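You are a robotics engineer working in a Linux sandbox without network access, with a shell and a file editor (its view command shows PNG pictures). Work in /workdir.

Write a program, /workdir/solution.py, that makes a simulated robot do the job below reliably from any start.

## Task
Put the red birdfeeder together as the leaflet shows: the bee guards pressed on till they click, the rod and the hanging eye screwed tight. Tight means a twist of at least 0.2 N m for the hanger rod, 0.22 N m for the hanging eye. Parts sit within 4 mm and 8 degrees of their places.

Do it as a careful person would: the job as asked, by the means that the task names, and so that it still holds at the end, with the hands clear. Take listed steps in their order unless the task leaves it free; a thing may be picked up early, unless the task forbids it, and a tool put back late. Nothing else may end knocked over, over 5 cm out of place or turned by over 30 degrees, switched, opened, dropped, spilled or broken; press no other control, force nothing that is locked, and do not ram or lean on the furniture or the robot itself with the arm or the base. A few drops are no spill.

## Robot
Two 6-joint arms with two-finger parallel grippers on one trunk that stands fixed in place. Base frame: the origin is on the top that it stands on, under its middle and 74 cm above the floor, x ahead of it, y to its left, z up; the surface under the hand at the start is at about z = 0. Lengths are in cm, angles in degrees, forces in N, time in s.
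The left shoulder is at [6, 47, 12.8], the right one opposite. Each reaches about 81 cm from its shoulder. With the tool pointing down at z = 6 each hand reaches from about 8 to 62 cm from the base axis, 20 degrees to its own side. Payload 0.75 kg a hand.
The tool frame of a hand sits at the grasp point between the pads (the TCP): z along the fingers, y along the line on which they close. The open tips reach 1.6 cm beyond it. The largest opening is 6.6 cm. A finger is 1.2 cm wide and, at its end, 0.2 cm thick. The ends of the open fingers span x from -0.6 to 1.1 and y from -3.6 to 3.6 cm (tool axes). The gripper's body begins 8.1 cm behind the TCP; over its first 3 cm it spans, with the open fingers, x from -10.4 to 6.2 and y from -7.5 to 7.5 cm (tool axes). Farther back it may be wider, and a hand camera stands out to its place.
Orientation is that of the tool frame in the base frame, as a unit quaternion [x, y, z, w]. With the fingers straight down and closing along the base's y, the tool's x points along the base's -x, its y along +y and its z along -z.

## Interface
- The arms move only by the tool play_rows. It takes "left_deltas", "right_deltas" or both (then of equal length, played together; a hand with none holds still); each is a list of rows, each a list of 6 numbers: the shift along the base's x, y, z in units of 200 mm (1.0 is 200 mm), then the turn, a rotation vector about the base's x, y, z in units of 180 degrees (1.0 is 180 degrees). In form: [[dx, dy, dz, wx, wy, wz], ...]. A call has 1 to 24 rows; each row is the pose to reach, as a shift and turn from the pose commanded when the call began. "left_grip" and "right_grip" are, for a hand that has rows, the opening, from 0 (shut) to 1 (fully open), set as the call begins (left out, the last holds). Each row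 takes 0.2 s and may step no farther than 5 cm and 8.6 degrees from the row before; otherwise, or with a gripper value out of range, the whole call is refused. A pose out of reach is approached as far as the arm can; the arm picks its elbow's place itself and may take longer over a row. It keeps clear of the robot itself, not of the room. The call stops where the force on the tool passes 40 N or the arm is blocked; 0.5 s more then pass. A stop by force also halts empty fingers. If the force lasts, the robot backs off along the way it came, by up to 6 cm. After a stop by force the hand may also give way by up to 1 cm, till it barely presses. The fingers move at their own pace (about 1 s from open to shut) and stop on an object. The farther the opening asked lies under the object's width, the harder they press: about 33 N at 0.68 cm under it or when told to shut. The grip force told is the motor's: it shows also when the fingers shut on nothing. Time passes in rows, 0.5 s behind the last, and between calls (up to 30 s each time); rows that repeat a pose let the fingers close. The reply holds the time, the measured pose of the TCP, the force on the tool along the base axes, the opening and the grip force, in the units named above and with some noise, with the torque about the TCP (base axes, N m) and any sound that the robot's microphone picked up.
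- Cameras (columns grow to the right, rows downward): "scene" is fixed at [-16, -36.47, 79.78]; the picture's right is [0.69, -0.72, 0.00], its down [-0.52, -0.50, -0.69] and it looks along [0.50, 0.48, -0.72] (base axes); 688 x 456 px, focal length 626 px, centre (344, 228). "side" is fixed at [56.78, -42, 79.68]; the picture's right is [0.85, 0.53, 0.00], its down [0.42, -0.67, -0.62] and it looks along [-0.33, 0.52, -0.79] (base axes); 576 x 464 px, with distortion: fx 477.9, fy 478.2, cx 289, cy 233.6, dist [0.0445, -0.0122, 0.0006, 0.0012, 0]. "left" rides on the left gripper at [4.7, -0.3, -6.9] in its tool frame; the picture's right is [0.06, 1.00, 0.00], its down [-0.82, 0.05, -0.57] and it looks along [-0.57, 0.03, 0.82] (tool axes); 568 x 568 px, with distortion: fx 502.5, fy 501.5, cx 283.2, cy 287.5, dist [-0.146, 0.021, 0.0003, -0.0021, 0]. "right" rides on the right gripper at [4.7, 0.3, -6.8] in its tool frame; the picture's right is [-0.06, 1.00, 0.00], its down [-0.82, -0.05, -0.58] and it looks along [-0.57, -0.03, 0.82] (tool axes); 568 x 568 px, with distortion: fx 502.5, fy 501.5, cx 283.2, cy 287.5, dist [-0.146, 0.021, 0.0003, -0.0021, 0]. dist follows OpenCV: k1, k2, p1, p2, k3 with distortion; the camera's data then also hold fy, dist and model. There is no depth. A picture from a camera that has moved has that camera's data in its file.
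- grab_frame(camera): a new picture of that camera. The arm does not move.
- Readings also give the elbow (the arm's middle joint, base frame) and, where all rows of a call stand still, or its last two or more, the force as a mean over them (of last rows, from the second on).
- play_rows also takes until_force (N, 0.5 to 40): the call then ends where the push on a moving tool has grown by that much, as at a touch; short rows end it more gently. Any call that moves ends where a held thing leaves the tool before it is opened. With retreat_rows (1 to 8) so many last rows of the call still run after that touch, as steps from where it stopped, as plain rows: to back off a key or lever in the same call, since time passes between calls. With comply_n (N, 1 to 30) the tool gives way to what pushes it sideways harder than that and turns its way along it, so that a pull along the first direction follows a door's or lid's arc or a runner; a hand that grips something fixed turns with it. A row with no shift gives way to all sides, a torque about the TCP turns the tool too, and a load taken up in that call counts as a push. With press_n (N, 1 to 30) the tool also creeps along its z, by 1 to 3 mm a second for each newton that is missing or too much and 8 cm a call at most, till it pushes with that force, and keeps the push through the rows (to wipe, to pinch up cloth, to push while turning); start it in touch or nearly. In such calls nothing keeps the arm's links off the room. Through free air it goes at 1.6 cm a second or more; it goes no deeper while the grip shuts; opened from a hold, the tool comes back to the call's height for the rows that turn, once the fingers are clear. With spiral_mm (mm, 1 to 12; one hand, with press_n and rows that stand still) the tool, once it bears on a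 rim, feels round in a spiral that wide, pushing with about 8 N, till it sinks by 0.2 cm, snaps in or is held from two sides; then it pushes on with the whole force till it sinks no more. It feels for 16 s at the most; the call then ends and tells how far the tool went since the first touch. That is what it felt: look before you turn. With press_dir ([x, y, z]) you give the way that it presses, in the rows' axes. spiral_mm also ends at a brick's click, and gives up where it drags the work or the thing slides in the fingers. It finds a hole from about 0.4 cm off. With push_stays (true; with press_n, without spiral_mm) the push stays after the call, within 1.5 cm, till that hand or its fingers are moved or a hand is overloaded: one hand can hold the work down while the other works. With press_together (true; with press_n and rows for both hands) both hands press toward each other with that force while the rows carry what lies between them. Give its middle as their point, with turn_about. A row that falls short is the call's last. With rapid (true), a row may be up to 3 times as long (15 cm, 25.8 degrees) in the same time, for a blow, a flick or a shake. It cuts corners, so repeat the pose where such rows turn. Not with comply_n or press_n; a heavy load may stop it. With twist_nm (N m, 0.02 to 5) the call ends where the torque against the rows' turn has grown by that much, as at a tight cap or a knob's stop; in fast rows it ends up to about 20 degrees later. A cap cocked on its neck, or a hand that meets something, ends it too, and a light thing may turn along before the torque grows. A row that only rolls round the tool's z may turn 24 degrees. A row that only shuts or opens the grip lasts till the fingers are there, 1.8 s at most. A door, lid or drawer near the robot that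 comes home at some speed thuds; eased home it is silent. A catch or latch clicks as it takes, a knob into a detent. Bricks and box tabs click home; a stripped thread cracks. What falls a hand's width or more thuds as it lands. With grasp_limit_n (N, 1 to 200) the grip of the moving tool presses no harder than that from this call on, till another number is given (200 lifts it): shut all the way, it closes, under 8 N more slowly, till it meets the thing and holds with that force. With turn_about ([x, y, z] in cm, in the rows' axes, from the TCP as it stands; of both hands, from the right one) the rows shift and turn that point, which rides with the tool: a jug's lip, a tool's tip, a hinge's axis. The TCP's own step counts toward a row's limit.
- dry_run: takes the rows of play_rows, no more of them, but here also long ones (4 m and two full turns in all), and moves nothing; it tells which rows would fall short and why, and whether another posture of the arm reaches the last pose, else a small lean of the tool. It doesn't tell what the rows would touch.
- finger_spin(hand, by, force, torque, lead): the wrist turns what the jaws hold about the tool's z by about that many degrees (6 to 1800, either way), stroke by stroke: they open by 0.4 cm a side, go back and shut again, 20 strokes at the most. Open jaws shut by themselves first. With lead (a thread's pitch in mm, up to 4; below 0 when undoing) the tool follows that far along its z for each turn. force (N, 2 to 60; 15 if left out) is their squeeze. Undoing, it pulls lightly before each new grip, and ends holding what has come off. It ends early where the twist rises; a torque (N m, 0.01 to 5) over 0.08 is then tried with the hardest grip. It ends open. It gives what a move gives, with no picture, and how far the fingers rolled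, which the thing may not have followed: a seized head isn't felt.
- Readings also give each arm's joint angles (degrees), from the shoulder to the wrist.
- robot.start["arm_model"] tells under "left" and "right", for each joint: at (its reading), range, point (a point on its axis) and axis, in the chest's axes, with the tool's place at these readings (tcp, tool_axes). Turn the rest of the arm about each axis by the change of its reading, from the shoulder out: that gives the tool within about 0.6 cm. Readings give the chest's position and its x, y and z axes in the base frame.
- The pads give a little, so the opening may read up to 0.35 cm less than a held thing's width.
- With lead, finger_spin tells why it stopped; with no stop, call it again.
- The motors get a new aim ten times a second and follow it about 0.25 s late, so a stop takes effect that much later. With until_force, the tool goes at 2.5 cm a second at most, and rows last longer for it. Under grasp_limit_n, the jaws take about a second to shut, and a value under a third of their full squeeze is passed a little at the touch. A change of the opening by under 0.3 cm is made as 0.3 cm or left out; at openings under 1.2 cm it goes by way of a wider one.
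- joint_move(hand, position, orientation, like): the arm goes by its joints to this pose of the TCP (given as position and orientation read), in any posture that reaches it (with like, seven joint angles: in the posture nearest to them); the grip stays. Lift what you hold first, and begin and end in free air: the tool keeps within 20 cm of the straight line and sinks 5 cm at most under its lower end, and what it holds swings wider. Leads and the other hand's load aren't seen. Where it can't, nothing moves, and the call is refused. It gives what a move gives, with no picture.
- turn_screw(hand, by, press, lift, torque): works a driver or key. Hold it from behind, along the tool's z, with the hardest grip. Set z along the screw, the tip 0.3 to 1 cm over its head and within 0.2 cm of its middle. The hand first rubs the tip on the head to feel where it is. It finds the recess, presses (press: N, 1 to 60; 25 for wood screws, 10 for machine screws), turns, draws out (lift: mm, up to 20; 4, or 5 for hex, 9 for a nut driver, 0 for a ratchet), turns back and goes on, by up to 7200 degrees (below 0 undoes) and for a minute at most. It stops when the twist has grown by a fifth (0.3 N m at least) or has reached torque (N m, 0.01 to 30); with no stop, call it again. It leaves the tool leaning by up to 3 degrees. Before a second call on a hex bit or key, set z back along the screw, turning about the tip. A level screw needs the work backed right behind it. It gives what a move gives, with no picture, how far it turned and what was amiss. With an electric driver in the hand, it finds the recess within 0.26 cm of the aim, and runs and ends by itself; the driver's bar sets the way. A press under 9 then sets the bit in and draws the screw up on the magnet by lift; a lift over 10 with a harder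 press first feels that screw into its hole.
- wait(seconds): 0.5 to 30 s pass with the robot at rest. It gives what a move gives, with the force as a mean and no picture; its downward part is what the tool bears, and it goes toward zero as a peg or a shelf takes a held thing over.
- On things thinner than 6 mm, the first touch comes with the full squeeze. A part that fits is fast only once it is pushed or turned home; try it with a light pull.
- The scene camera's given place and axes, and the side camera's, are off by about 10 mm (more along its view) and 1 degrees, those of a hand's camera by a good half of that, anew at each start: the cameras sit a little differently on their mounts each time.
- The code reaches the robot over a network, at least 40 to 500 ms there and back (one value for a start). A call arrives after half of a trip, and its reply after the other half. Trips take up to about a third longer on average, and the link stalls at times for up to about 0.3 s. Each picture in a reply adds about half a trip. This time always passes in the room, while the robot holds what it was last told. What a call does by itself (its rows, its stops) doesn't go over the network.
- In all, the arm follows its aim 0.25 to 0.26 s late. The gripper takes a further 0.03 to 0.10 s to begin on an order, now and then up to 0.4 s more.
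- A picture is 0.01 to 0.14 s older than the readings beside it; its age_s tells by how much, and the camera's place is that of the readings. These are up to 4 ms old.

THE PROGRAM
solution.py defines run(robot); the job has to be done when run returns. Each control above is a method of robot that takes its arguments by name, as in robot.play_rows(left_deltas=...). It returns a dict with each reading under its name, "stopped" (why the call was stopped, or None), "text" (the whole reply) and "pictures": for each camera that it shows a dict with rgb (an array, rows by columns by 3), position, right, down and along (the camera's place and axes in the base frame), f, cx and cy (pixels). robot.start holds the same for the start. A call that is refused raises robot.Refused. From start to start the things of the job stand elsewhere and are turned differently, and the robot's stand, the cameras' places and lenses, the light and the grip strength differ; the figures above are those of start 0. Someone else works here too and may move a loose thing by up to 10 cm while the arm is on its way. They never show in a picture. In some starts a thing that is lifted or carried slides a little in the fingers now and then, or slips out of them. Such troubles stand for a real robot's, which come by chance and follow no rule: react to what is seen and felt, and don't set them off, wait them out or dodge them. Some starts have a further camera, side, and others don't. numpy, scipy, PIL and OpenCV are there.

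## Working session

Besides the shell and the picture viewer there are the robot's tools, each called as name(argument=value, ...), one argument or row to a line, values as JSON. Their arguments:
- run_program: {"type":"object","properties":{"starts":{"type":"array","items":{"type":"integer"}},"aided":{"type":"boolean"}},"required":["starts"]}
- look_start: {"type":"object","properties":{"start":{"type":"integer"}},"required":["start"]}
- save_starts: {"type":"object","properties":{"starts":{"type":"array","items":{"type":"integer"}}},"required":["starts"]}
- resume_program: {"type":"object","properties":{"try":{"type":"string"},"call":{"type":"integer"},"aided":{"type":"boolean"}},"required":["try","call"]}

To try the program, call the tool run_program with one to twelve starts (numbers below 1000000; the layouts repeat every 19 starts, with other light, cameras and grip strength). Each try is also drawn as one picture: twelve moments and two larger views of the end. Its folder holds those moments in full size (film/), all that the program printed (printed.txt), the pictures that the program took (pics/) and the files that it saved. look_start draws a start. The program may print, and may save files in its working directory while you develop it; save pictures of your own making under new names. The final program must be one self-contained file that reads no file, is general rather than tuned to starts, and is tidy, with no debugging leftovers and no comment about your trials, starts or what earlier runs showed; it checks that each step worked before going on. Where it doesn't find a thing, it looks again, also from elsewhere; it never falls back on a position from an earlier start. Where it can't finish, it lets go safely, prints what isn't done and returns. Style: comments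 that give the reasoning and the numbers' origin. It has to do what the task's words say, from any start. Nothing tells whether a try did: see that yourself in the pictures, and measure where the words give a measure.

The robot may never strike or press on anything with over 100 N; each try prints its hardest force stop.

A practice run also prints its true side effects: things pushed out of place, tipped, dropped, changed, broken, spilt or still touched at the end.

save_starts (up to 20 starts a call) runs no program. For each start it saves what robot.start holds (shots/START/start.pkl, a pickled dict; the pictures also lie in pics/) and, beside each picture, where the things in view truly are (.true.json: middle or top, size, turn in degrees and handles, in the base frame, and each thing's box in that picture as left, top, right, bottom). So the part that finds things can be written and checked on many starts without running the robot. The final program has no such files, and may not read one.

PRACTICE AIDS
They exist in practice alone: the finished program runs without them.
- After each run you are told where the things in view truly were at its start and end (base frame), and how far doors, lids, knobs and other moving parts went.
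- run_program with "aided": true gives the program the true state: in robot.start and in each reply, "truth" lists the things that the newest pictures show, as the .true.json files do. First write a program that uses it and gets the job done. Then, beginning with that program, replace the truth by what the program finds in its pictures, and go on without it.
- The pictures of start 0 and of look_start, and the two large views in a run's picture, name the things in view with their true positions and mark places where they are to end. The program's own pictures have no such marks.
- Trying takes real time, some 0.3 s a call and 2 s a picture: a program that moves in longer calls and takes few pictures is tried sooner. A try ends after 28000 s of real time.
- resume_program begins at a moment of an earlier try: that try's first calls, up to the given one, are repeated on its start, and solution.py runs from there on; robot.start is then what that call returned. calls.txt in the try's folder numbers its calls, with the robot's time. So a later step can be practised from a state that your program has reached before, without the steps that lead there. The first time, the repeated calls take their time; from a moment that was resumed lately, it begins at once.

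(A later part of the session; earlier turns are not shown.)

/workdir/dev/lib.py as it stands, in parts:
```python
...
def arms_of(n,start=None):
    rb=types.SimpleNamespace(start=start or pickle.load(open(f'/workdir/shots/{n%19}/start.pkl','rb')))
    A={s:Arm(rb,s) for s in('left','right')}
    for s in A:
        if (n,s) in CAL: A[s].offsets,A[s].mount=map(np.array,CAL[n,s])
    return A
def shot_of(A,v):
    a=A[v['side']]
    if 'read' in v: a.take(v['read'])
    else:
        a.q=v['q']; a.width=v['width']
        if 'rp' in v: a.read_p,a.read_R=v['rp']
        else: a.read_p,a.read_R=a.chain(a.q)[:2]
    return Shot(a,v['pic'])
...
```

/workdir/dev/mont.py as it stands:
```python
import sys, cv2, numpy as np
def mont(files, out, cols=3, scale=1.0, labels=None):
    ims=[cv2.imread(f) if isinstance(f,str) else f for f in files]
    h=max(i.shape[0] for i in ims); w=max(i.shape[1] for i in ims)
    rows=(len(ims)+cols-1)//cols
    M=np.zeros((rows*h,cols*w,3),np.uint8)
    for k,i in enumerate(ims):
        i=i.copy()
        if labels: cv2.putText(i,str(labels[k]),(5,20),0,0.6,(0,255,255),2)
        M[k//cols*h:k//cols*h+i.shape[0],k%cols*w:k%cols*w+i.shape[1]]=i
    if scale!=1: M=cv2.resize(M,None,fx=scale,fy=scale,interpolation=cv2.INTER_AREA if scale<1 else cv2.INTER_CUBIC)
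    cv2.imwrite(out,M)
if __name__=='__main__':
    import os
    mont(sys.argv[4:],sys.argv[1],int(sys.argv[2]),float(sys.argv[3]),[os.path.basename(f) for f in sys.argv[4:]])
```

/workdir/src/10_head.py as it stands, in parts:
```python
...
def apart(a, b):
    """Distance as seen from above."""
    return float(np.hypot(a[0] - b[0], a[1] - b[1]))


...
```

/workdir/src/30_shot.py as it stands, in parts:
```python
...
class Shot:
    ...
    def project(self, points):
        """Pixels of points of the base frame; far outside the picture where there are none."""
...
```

View /workdir/dev/out/a.png

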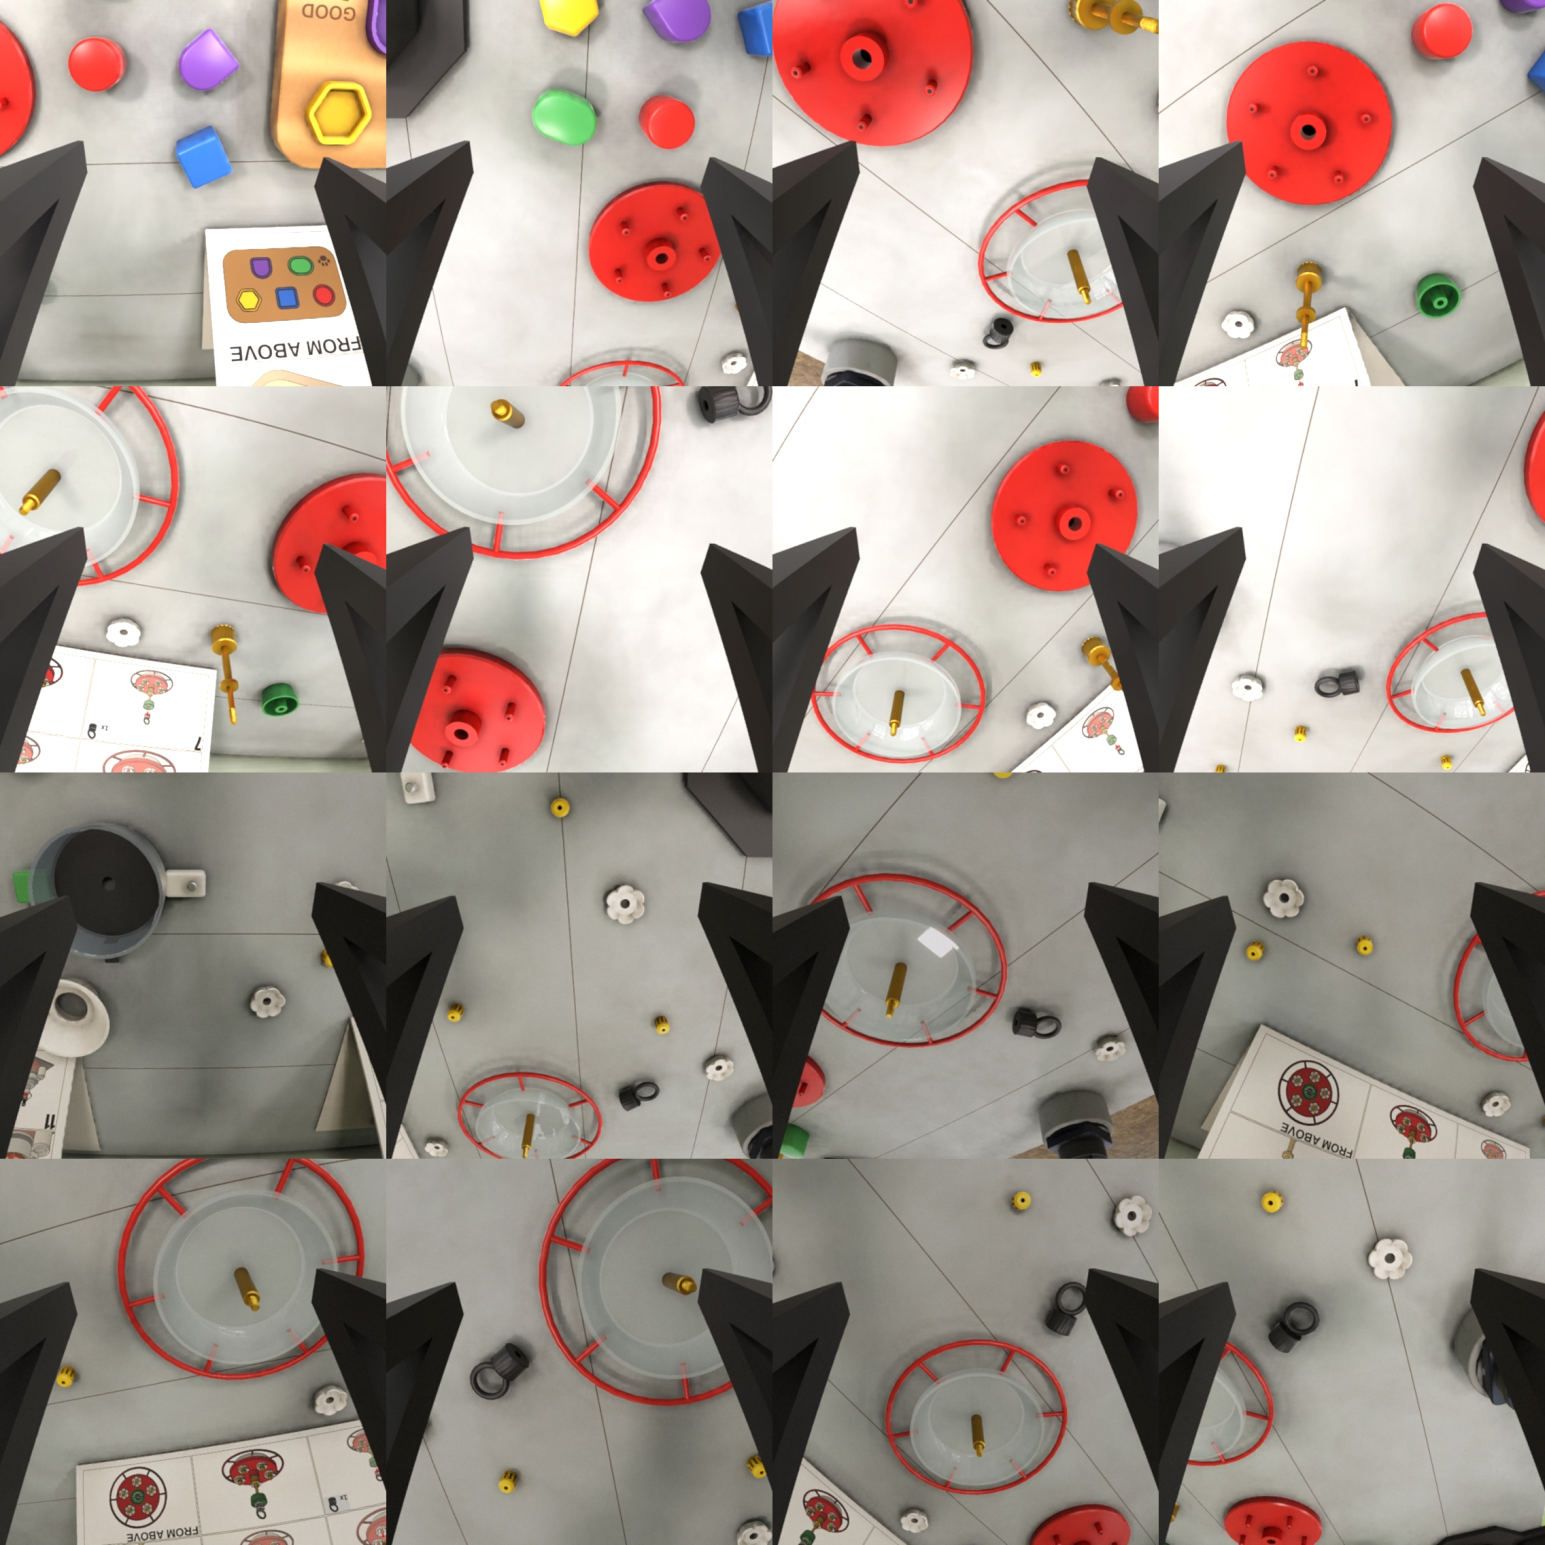

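```bash
cd /workdir/dev && cat > look2.py <<'EOF'
from lib import *
rows={}
for s in range(19,31):
    st=pickle.load(open(f'/workdir/runs/015_start{s}/start.pkl','rb')); A=arms_of(-1,st)
    for v in pickle.load(open(f'/workdir/runs/015_start{s}/log.pkl','rb')):
        if v['tag']=='s': continue
        S=shot_of(A,v); T=[t for t in v['truth'] if t['name']==v['tag']]
        if not T: continue
        t=min(T,key=lambda t:apart(t['centre'],v['pose'][0])); u=S.project(t['centre']).astype(int)
        k={'nectar dish':110,'feeder cover':200,'hanger rod':200}.get(v['tag'],90)
        im=cv2.copyMakeBorder(v['pic']['rgb'][...,::-1],250,250,250,250,0)[u[1]+250-k:u[1]+250+k,u[0]+250-k:u[0]+250+k]
        rows.setdefault(v['tag'],[]).append(cv2.resize(im,(150,150),interpolation=cv2.INTER_AREA))
ims=[]
for n,L in rows.items():
    L=L[:11]; ims+=L+[np.zeros((150,150,3),np.uint8)]*(11-len(L))
mont(ims,'out/a.png',11)
EOF
python3 look2.py
```

```text
(no output)
```

View /workdir/dev/out/a.png

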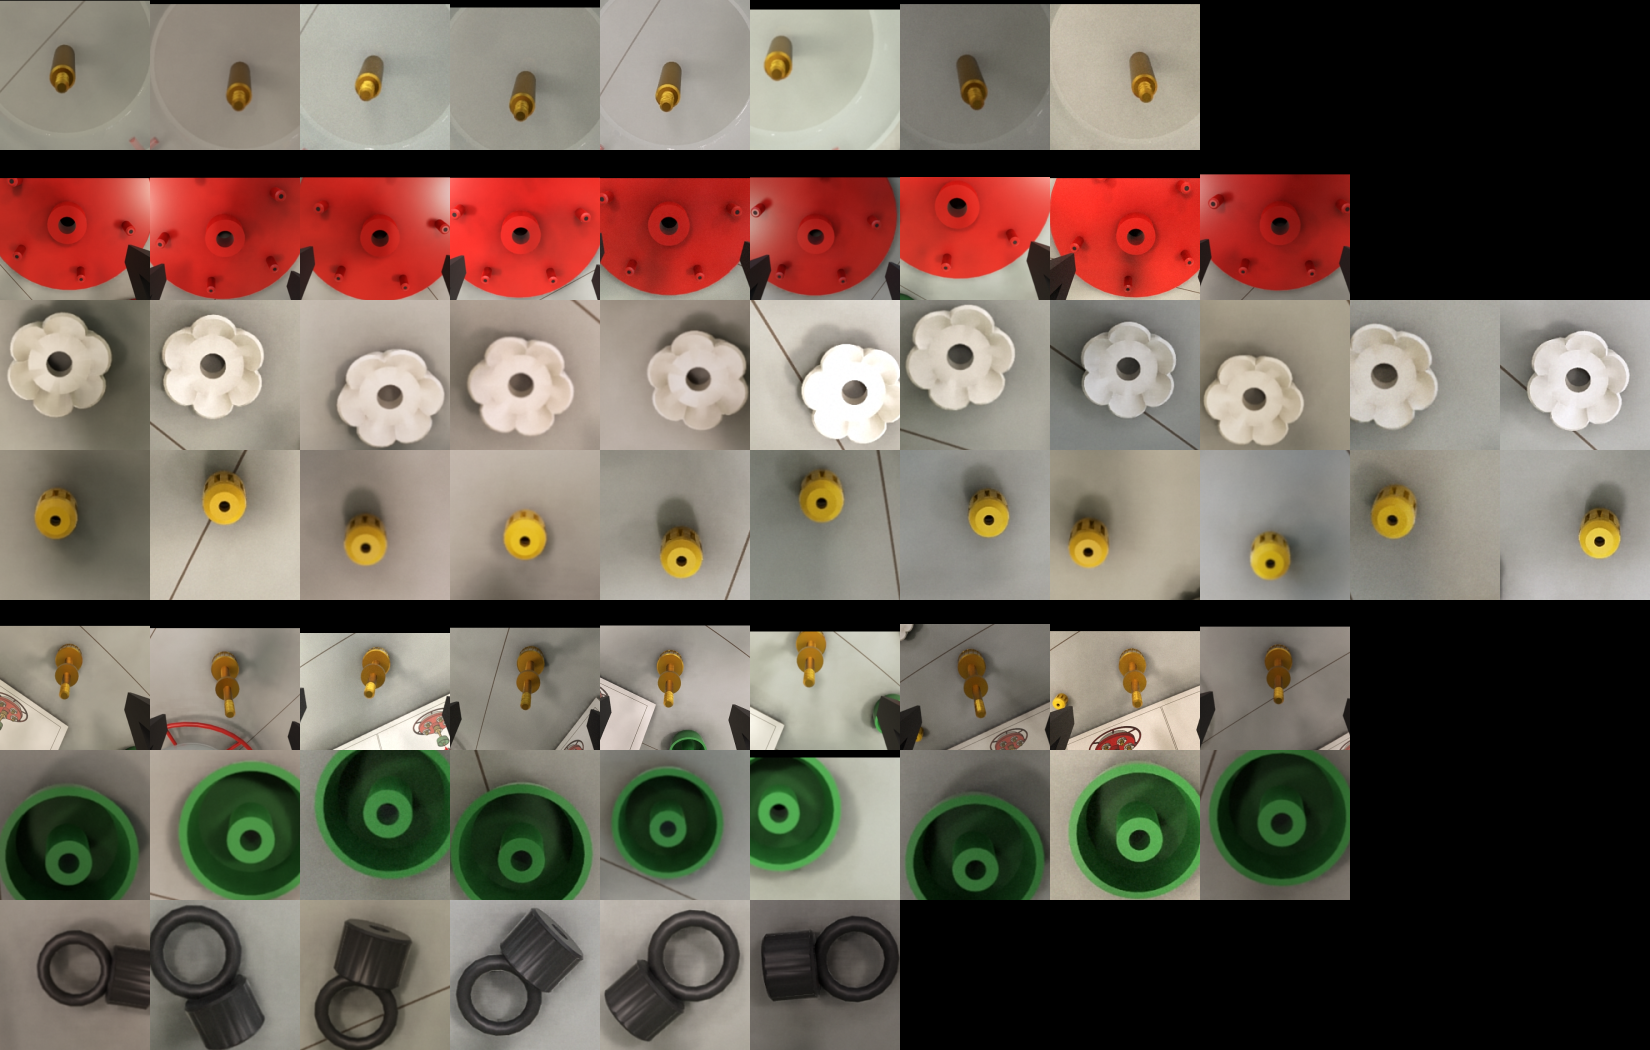

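```bash
cd /workdir && ls -R src dev | head -80 && cat src/10_head.py src/20_arm.py src/30_shot.py
```

```text
dev:
an1.py
e1.py
e2.py
e3.py
e4.py
e5.py
e6.py
e7.py
e8.py
e9.py
exp_common.py
kin.py
lib.py
look1.py
look2.py
mont.py
out
study.py
study2.py
tab.py
vis.py

dev/out:
a.png
b.png

src:
10_head.py
20_arm.py
30_shot.py
import cv2
import numpy as np
from scipy.optimize import least_squares
from scipy.spatial.transform import Rotation

UP = np.array([0.0, 0.0, 1.0])


class Trouble(Exception):
    """A step that didn't work and that the caller may try again."""


def unit(v):
    return v / np.linalg.norm(v, axis=-1, keepdims=True)


def turn(vector):
    """Rotation matrix of a rotation vector in degrees."""
    return cv2.Rodrigues(np.radians(np.asarray(vector, float)))[0]


def turn_of(matrix):
    """Rotation vector in degrees of a rotation matrix."""
    return Rotation.from_matrix(matrix).as_rotvec(degrees=True)


def heading(degrees):
    return np.array([np.cos(np.radians(degrees)), np.sin(np.radians(degrees)), 0.0])


def bearing(v):
    return float(np.degrees(np.arctan2(v[1], v[0])))


def wrap(degrees, period=360.0):
    return (degrees + period / 2) % period - period / 2


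def at_height(p, z):
    return np.array([p[0], p[1], z], float)


def apart(a, b):
    """Distance as seen from above."""
    return float(np.hypot(a[0] - b[0], a[1] - b[1]))


def tool_axes(yaw, lean=0.0):
    """Fingers down and the camera looking toward yaw; lean swings the tips that way."""
    return turn([0, 0, yaw]) @ turn([0, 180 - lean, 0])


def between(start, goal, step, degrees):
    """Poses from start to goal, no farther apart than step and degrees."""
    shift, swing = goal[0] - start[0], turn_of(goal[1] @ start[1].T)
    n = int(max(np.linalg.norm(shift) / step, np.linalg.norm(swing) / degrees)) + 1
    return [(start[0] + shift * s, turn(swing * s) @ start[1]) for s in np.arange(1, n + 1) / n]


# ------------------------------------------------------------------ the arms

MOVING = [0, 1, 3, 4, 5, 6]      # the third of the seven readings is no joint here
# Half the angle by which each joint trails its command through friction, in
# degrees, measured by moving to and fro in small steps.
SLACK = np.array([0.27, 0.52, 0.44, 0.12, 0.10, 0.20])
# N m for each degree that a joint is commanded beyond its place, measured by pressing on the table.
STIFFNESS = np.array([1.7, 4.5, 3.5, 1.0, 1.15, 1.0])


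class Arm:
    """One arm: its kinematics, the errors of its readings, and moves in true coordinates."""

    def __init__(self, robot, side):
        self.robot, self.side = robot, side
        model, start = robot.start["arm_model"][side], robot.start
        chest = np.array(start["chest position"])
        self.q0 = np.array(model["at"])[MOVING]
        self.limits = np.array(model["range"])[MOVING]
        self.points = np.array(model["point"])[MOVING] + chest
        self.axes = unit(np.array(model["axis"])[MOVING])
        self.tcp0 = np.array(model["tcp"]) + chest
        self.tool0 = Rotation.from_matrix(np.array(model["tool_axes"]).T).as_matrix()
        self.shoulder = self.points[1]
        self.offsets = np.zeros(6)      # true joint angle less its reading
        self.mount = np.zeros(6)        # the camera's shift and turn, in its own axes
        self.trail = np.zeros(6)        # where each joint's command lies within its slack
        self.strain = np.zeros(6)       # the share of each command that makes the present push
        self.take(start)
        self.command = self.q.copy()

    def take(self, reply):
        """Keep the readings of a reply."""
        side = self.side
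        self.read_p = np.array(reply[side + "_position"], float)
        self.read_R = Rotation.from_quat(reply[side + "_orientation"]).as_matrix()
        self.q = np.array(reply[side + "_joint angles"], float)[MOVING]
        self.width = reply[side + "_grip_width"]
        self.force = np.array(reply[side + "_ft_force"], float)
        self.torque = np.array(reply[side + "_ft_torque"], float)

    def chain(self, q):
        """Tool pose, and a point and the direction of each joint's axis, at angles q."""
        R, t, points, axes = np.eye(3), np.zeros(3), [], []
        for point, axis, angle in zip(self.points, self.axes, q - self.q0):
            points.append(R @ point + t)
            axes.append(R @ axis)
            step = turn(axis * angle)
            t, R = t + R @ (point - step @ point), R @ step
        return R @ self.tcp0 + t, R @ self.tool0, np.array(points), np.array(axes)

    def jacobian(self, q):
        """Tool shift (cm) and turn (degrees) per degree of each joint."""
        p, _, points, axes = self.chain(q)
        return np.vstack([np.radians(np.cross(axes, p - points)).T, axes.T])

    def solve(self, p, R, q):
        """True joint angles near q for a pose, or None where there are none."""
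        q = np.array(q, float)
        for _ in range(40):
            p1, R1 = self.chain(q)[:2]
            miss = np.r_[p - p1, turn_of(R @ R1.T)]
            if np.abs(miss).max() < 1e-3:
                return q
            J = self.jacobian(q)
            step = np.linalg.solve(J.T @ J + 1e-5 * np.eye(6), J.T @ miss)
            q += step * min(1.0, 25 / np.abs(step).max())
        return None

    def corrected(self, q, p, R):
        """A pose read at angles q, moved as the joint offsets move it."""
        p0, R0 = self.chain(q)[:2]
        p1, R1 = self.chain(q + self.offsets)[:2]
        return p + p1 - p0, R1 @ R0.T @ R

    def pose(self):
        return self.corrected(self.q, self.read_p, self.read_R)

    def reckon(self):
        """Make sure of the commanded pose. Rows are relative to it, and a stop moves it untold."""
        p0, R0 = self.chain(self.q)[:2]
        p1, R1 = self.chain(self.command)[:2]
        turned = Rotation.from_matrix(R1 @ R0.T @ self.read_R)
        try:
            self.take(self.robot.joint_move(
                hand=self.side, position=(self.read_p + p1 - p0).tolist(),
                orientation=turned.as_quat().tolist(), like=np.insert(self.q, 2, 0).tolist()))
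        except self.robot.Refused:
            pass

    def play(self, commands, opening=None, **options):
        """Command these joint angles in turn, in as few rows as the rows' limits allow."""
        if opening is not None:
            options[self.side + "_grip"] = float(np.clip(opening / 6.6, 0, 1))
        way = [self.command]
        for q in commands:
            (p0, R0), (p1, R1) = self.chain(way[-1])[:2], self.chain(q)[:2]
            if np.allclose(q[:5], way[-1][:5]):
                size = abs(q[5] - way[-1][5]) / 23.5
            else:
                size = max(np.linalg.norm(p1 - p0) / 4.7, np.linalg.norm(turn_of(R1 @ R0.T)) / 8.3)
            way += list(np.linspace(way[-1], q, int(size) + 2)[1:])
        for first in range(0, len(way) - 1, 24):
            part, lag = np.array(way[first:first + 25]), self.command - self.q
            (p0, R0), *poses = [self.chain(q)[:2] for q in part]
            rows = [np.r_[(p - p0) / 20, turn_of(R @ R0.T) / 180].tolist() for p, R in poses]
            reply = self.robot.play_rows(**{self.side + "_deltas": rows}, **options)
            self.take(reply)
            self.command = part[-1]
            if reply["stopped"]:
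                # The command stays on the way, as far along as the tool got.
                fine = np.concatenate([np.linspace(a, b, 30) for a, b in zip(part, part[1:])])
                self.command = fine[np.linalg.norm(fine - self.q - lag, axis=1).argmin()]
                break
        return reply

    def go(self, goals, opening=None, **options):
        """Take the joints through these readings, adding the slack wherever one turns back."""
        q, trail, commands = self.q, self.trail, []
        lag = self.command - self.strain - self.q - trail * SLACK
        for goal in goals:
            trail = np.clip(trail + (goal - q) / 0.04, -1, 1)
            commands.append(goal + lag + trail * SLACK)
            q = goal
        self.trail, self.strain = trail, np.zeros(6)
        return self.play(commands, opening, **options)

    def roll(self, p, R):
        """The tool's yaw against the arm's own direction, which is what the last joint has to give."""
        return wrap(bearing(-R[:, 0]) - bearing(p - self.shoulder))

    def line(self, start, goal, step=4.2):
        """Poses on the straight line to goal, turning the way round that the wrist allows."""
        (p0, R0), (p1, R1) = start, goal
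        spin = (self.roll(p1, R1) - self.roll(p0, R0)
                + wrap(bearing(p1 - self.shoulder) - bearing(p0 - self.shoulder)))
        swing = turn_of(turn([0, 0, -spin]) @ R1 @ R0.T)
        n = int(max(np.linalg.norm(p1 - p0) / step, np.hypot(spin, np.linalg.norm(swing)) / 7.5)) + 1
        return [(p0 + (p1 - p0) * s, turn([0, 0, spin * s]) @ turn(swing * s) @ R0)
                for s in np.arange(1, n + 1) / n]

    def follow(self, path, opening=None, **options):
        """Take the true tool through a list of poses."""
        q = here = self.solve(*self.pose(), self.q + self.offsets)
        goals = []
        for p, R in path:
            q = self.solve(p, R, q)
            if q is None:
                raise Trouble("a pose is out of reach")
            goals.append(self.q + q - here)
        return self.go(goals, opening, **options)

    def move(self, p, R=None, step=4.2, opening=None, **options):
        here = self.pose()
        goal = np.asarray(p, float), here[1] if R is None else R
        return self.follow(self.line(here, goal, step), opening, **options)

    def arc(self, spot):
        """The way a point of the tool goes for each cm that the shoulder lets it sink."""
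        _, _, points, axes = self.chain(self.q + self.offsets)
        way = np.cross(axes[1], spot - points[1])
        return -way / way[2]

    def aim(self, target, point=(0, 0, 0), within=0.04, tries=5):
        """Set a point of the tool where sinking will bring it to target; gives the miss that is left.

        Only the wrist moves: its joints stick least, and 3 mm at the tips are under a degree for them.
        """
        for attempt in range(tries + 1):
            p, R = self.pose()
            spot = p + R @ point
            miss = (target - spot - self.arc((spot + target) / 2) * (spot[2] - target[2]))[:2]
            if np.linalg.norm(miss) < within or attempt == tries:
                return float(np.linalg.norm(miss))
            _, _, points, axes = self.chain(self.q + self.offsets)
            lever = np.radians(np.cross(axes[3:5], spot - points[3:5]))[:, :2].T
            change = np.zeros(6)
            change[3:5] = np.clip(np.linalg.solve(lever, miss), -2, 2)
            change[np.abs(change) < 0.06] = 0
            self.go([self.q + change])

    def sink(self, depth, step=0.5, **options):
        """Go down by the shoulder alone: one sliding joint gives a clean arc, three give a zigzag."""
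        change = np.zeros(6)
        change[1] = -depth / self.jacobian(self.q)[2, 1]
        n = int(abs(depth) / step) + 1
        return self.go([self.q + change * k / n for k in range(1, n + 1)], **options)

    def push(self, force, rows=3, **options):
        """Bear with this force on what the tool rests on, by commanding the soft joints beyond it.

        At rest on something, friction fades from the joints, so their slack is let out too.
        """
        strain = np.degrees(self.jacobian(self.q)[:3]).T @ force / 100 / STIFFNESS
        goal = self.command + strain - self.strain - self.trail * SLACK
        self.strain, self.trail = strain, np.zeros(6)
        return self.play(list(np.linspace(self.command, goal, rows + 1)[1:]) + [goal] * 2, **options)

    def bear(self, force):
        """Push, and make good once or twice what the reading shows to be missing along the push."""
        asked = np.array(force, float)
        for _ in range(3):
            reply = self.push(asked)
            missing = (force + self.force) @ unit(asked)
            if reply["stopped"] or abs(missing) < 2.5:
                break
            asked += missing * unit(asked)
        return reply

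    def spin(self, angle, step=23.5, **options):
        """Turn the last joint alone to this reading; any push stays."""
        goal = self.command.copy()
        goal[5] = angle
        return self.play(np.linspace(self.command, goal, int(abs(angle - self.command[5]) / step) + 2)[1:], **options)

    def grip(self, opening, **options):
        return self.play([self.command], opening, **options)


# --------------------------------------------------------------- the pictures

class Shot:
    """A picture from a hand's camera, placed with the arm's present calibration."""

    def __init__(self, arm, picture):
        self.arm, self.q, self.width = arm, arm.q.copy(), arm.width
        self.focal = np.array([picture["f"], picture.get("fy", picture["f"])])
        self.middle = np.array([picture["cx"], picture["cy"]], float)
        self.dist = np.array(picture.get("dist", np.zeros(5)), float)
        self.read_c = np.array(picture["position"], float)
        self.read_R = Rotation.from_matrix(
            np.c_[picture["right"], picture["down"], picture["along"]]).as_matrix()
        self.read_tool = arm.read_p.copy(), arm.read_R.copy()
        self.joints = arm.chain(self.q)[2:]
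        # The table is grey and fills most of the view: dividing by its colour takes out
        # the camera's brightness and cast, and leaves the table at about 1.
        rgb = picture["rgb"].astype(np.float32)
        some = rgb[::4, ::4].reshape(-1, 3)
        grey = some[(some.min(1) > 0.7 * some.max(1)) & (some.max(1) > 80)]
        self.rgb = rgb / (np.median(grey, 0) if len(grey) > 200 else np.float32(150))
        self.place()

    def posed(self, offsets, mount):
        """The camera's place and axes under the given joint offsets and mount error."""
        c, R = self.read_c + self.read_R @ mount[:3], self.read_R @ turn(mount[3:])
        for point, axis, angle in zip(self.joints[0][::-1], self.joints[1][::-1], offsets[::-1]):
            step = turn(axis * angle)
            c, R = point + step @ (c - point), step @ R
        return c, R

    def place(self):
        self.c, self.R = self.posed(self.arm.offsets, self.arm.mount)
        self.tool = self.arm.corrected(self.q, *self.read_tool)

    def project(self, points):
        """Pixels of points of the base frame; far outside the picture where there are none."""
        X = (np.asarray(points, float) - self.c) @ self.R
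        depth = np.maximum(X[..., 2], 0.1)
        x, y = X[..., 0] / depth, X[..., 1] / depth
        k1, k2, p1, p2, k3 = self.dist
        r = np.minimum(x * x + y * y, 1.3)      # beyond this the lens formula folds back
        gain = 1 + r * (k1 + r * (k2 + r * k3))
        bent = np.stack([x * gain + 2 * p1 * x * y + p2 * (r + 2 * x * x),
                         y * gain + p1 * (r + 2 * y * y) + 2 * p2 * x * y], -1)
        return np.where((r < 1.3)[..., None], bent * self.focal + self.middle, -999.0)

    def rays(self, pixels):
        """Lines of sight in the camera's own axes, with a depth of 1."""
        K = np.array([[self.focal[0], 0, self.middle[0]], [0, self.focal[1], self.middle[1]], [0, 0, 1]])
        flat = cv2.undistortPointsIter(np.array(pixels, float).reshape(-1, 1, 2), K, self.dist,
                                       None, None, (3, 30, 1e-9)).reshape(-1, 2)
        return np.c_[flat, np.ones(len(flat))]

    def on_level(self, pixels, z):
        sight = self.rays(pixels) @ self.R.T
        return self.c + sight * (z - self.c[2]) / np.minimum(sight[:, 2:], -0.05)

    def read(self, pixels, image=None):
        pixels = np.asarray(pixels, np.float32)
        return cv2.remap(self.rgb if image is None else image, pixels[..., 0], pixels[..., 1],
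                         cv2.INTER_LINEAR, borderMode=cv2.BORDER_CONSTANT, borderValue=0)

    def from_above(self, low, high, z, step, image=None):
        """The level z as a map: rows run along x and columns along y."""
        x, y = np.meshgrid(np.arange(low[0], high[0], step), np.arange(low[1], high[1], step), indexing="ij")
        return self.read(self.project(np.stack([x, y, np.full_like(x, z)], -1)), image)
```

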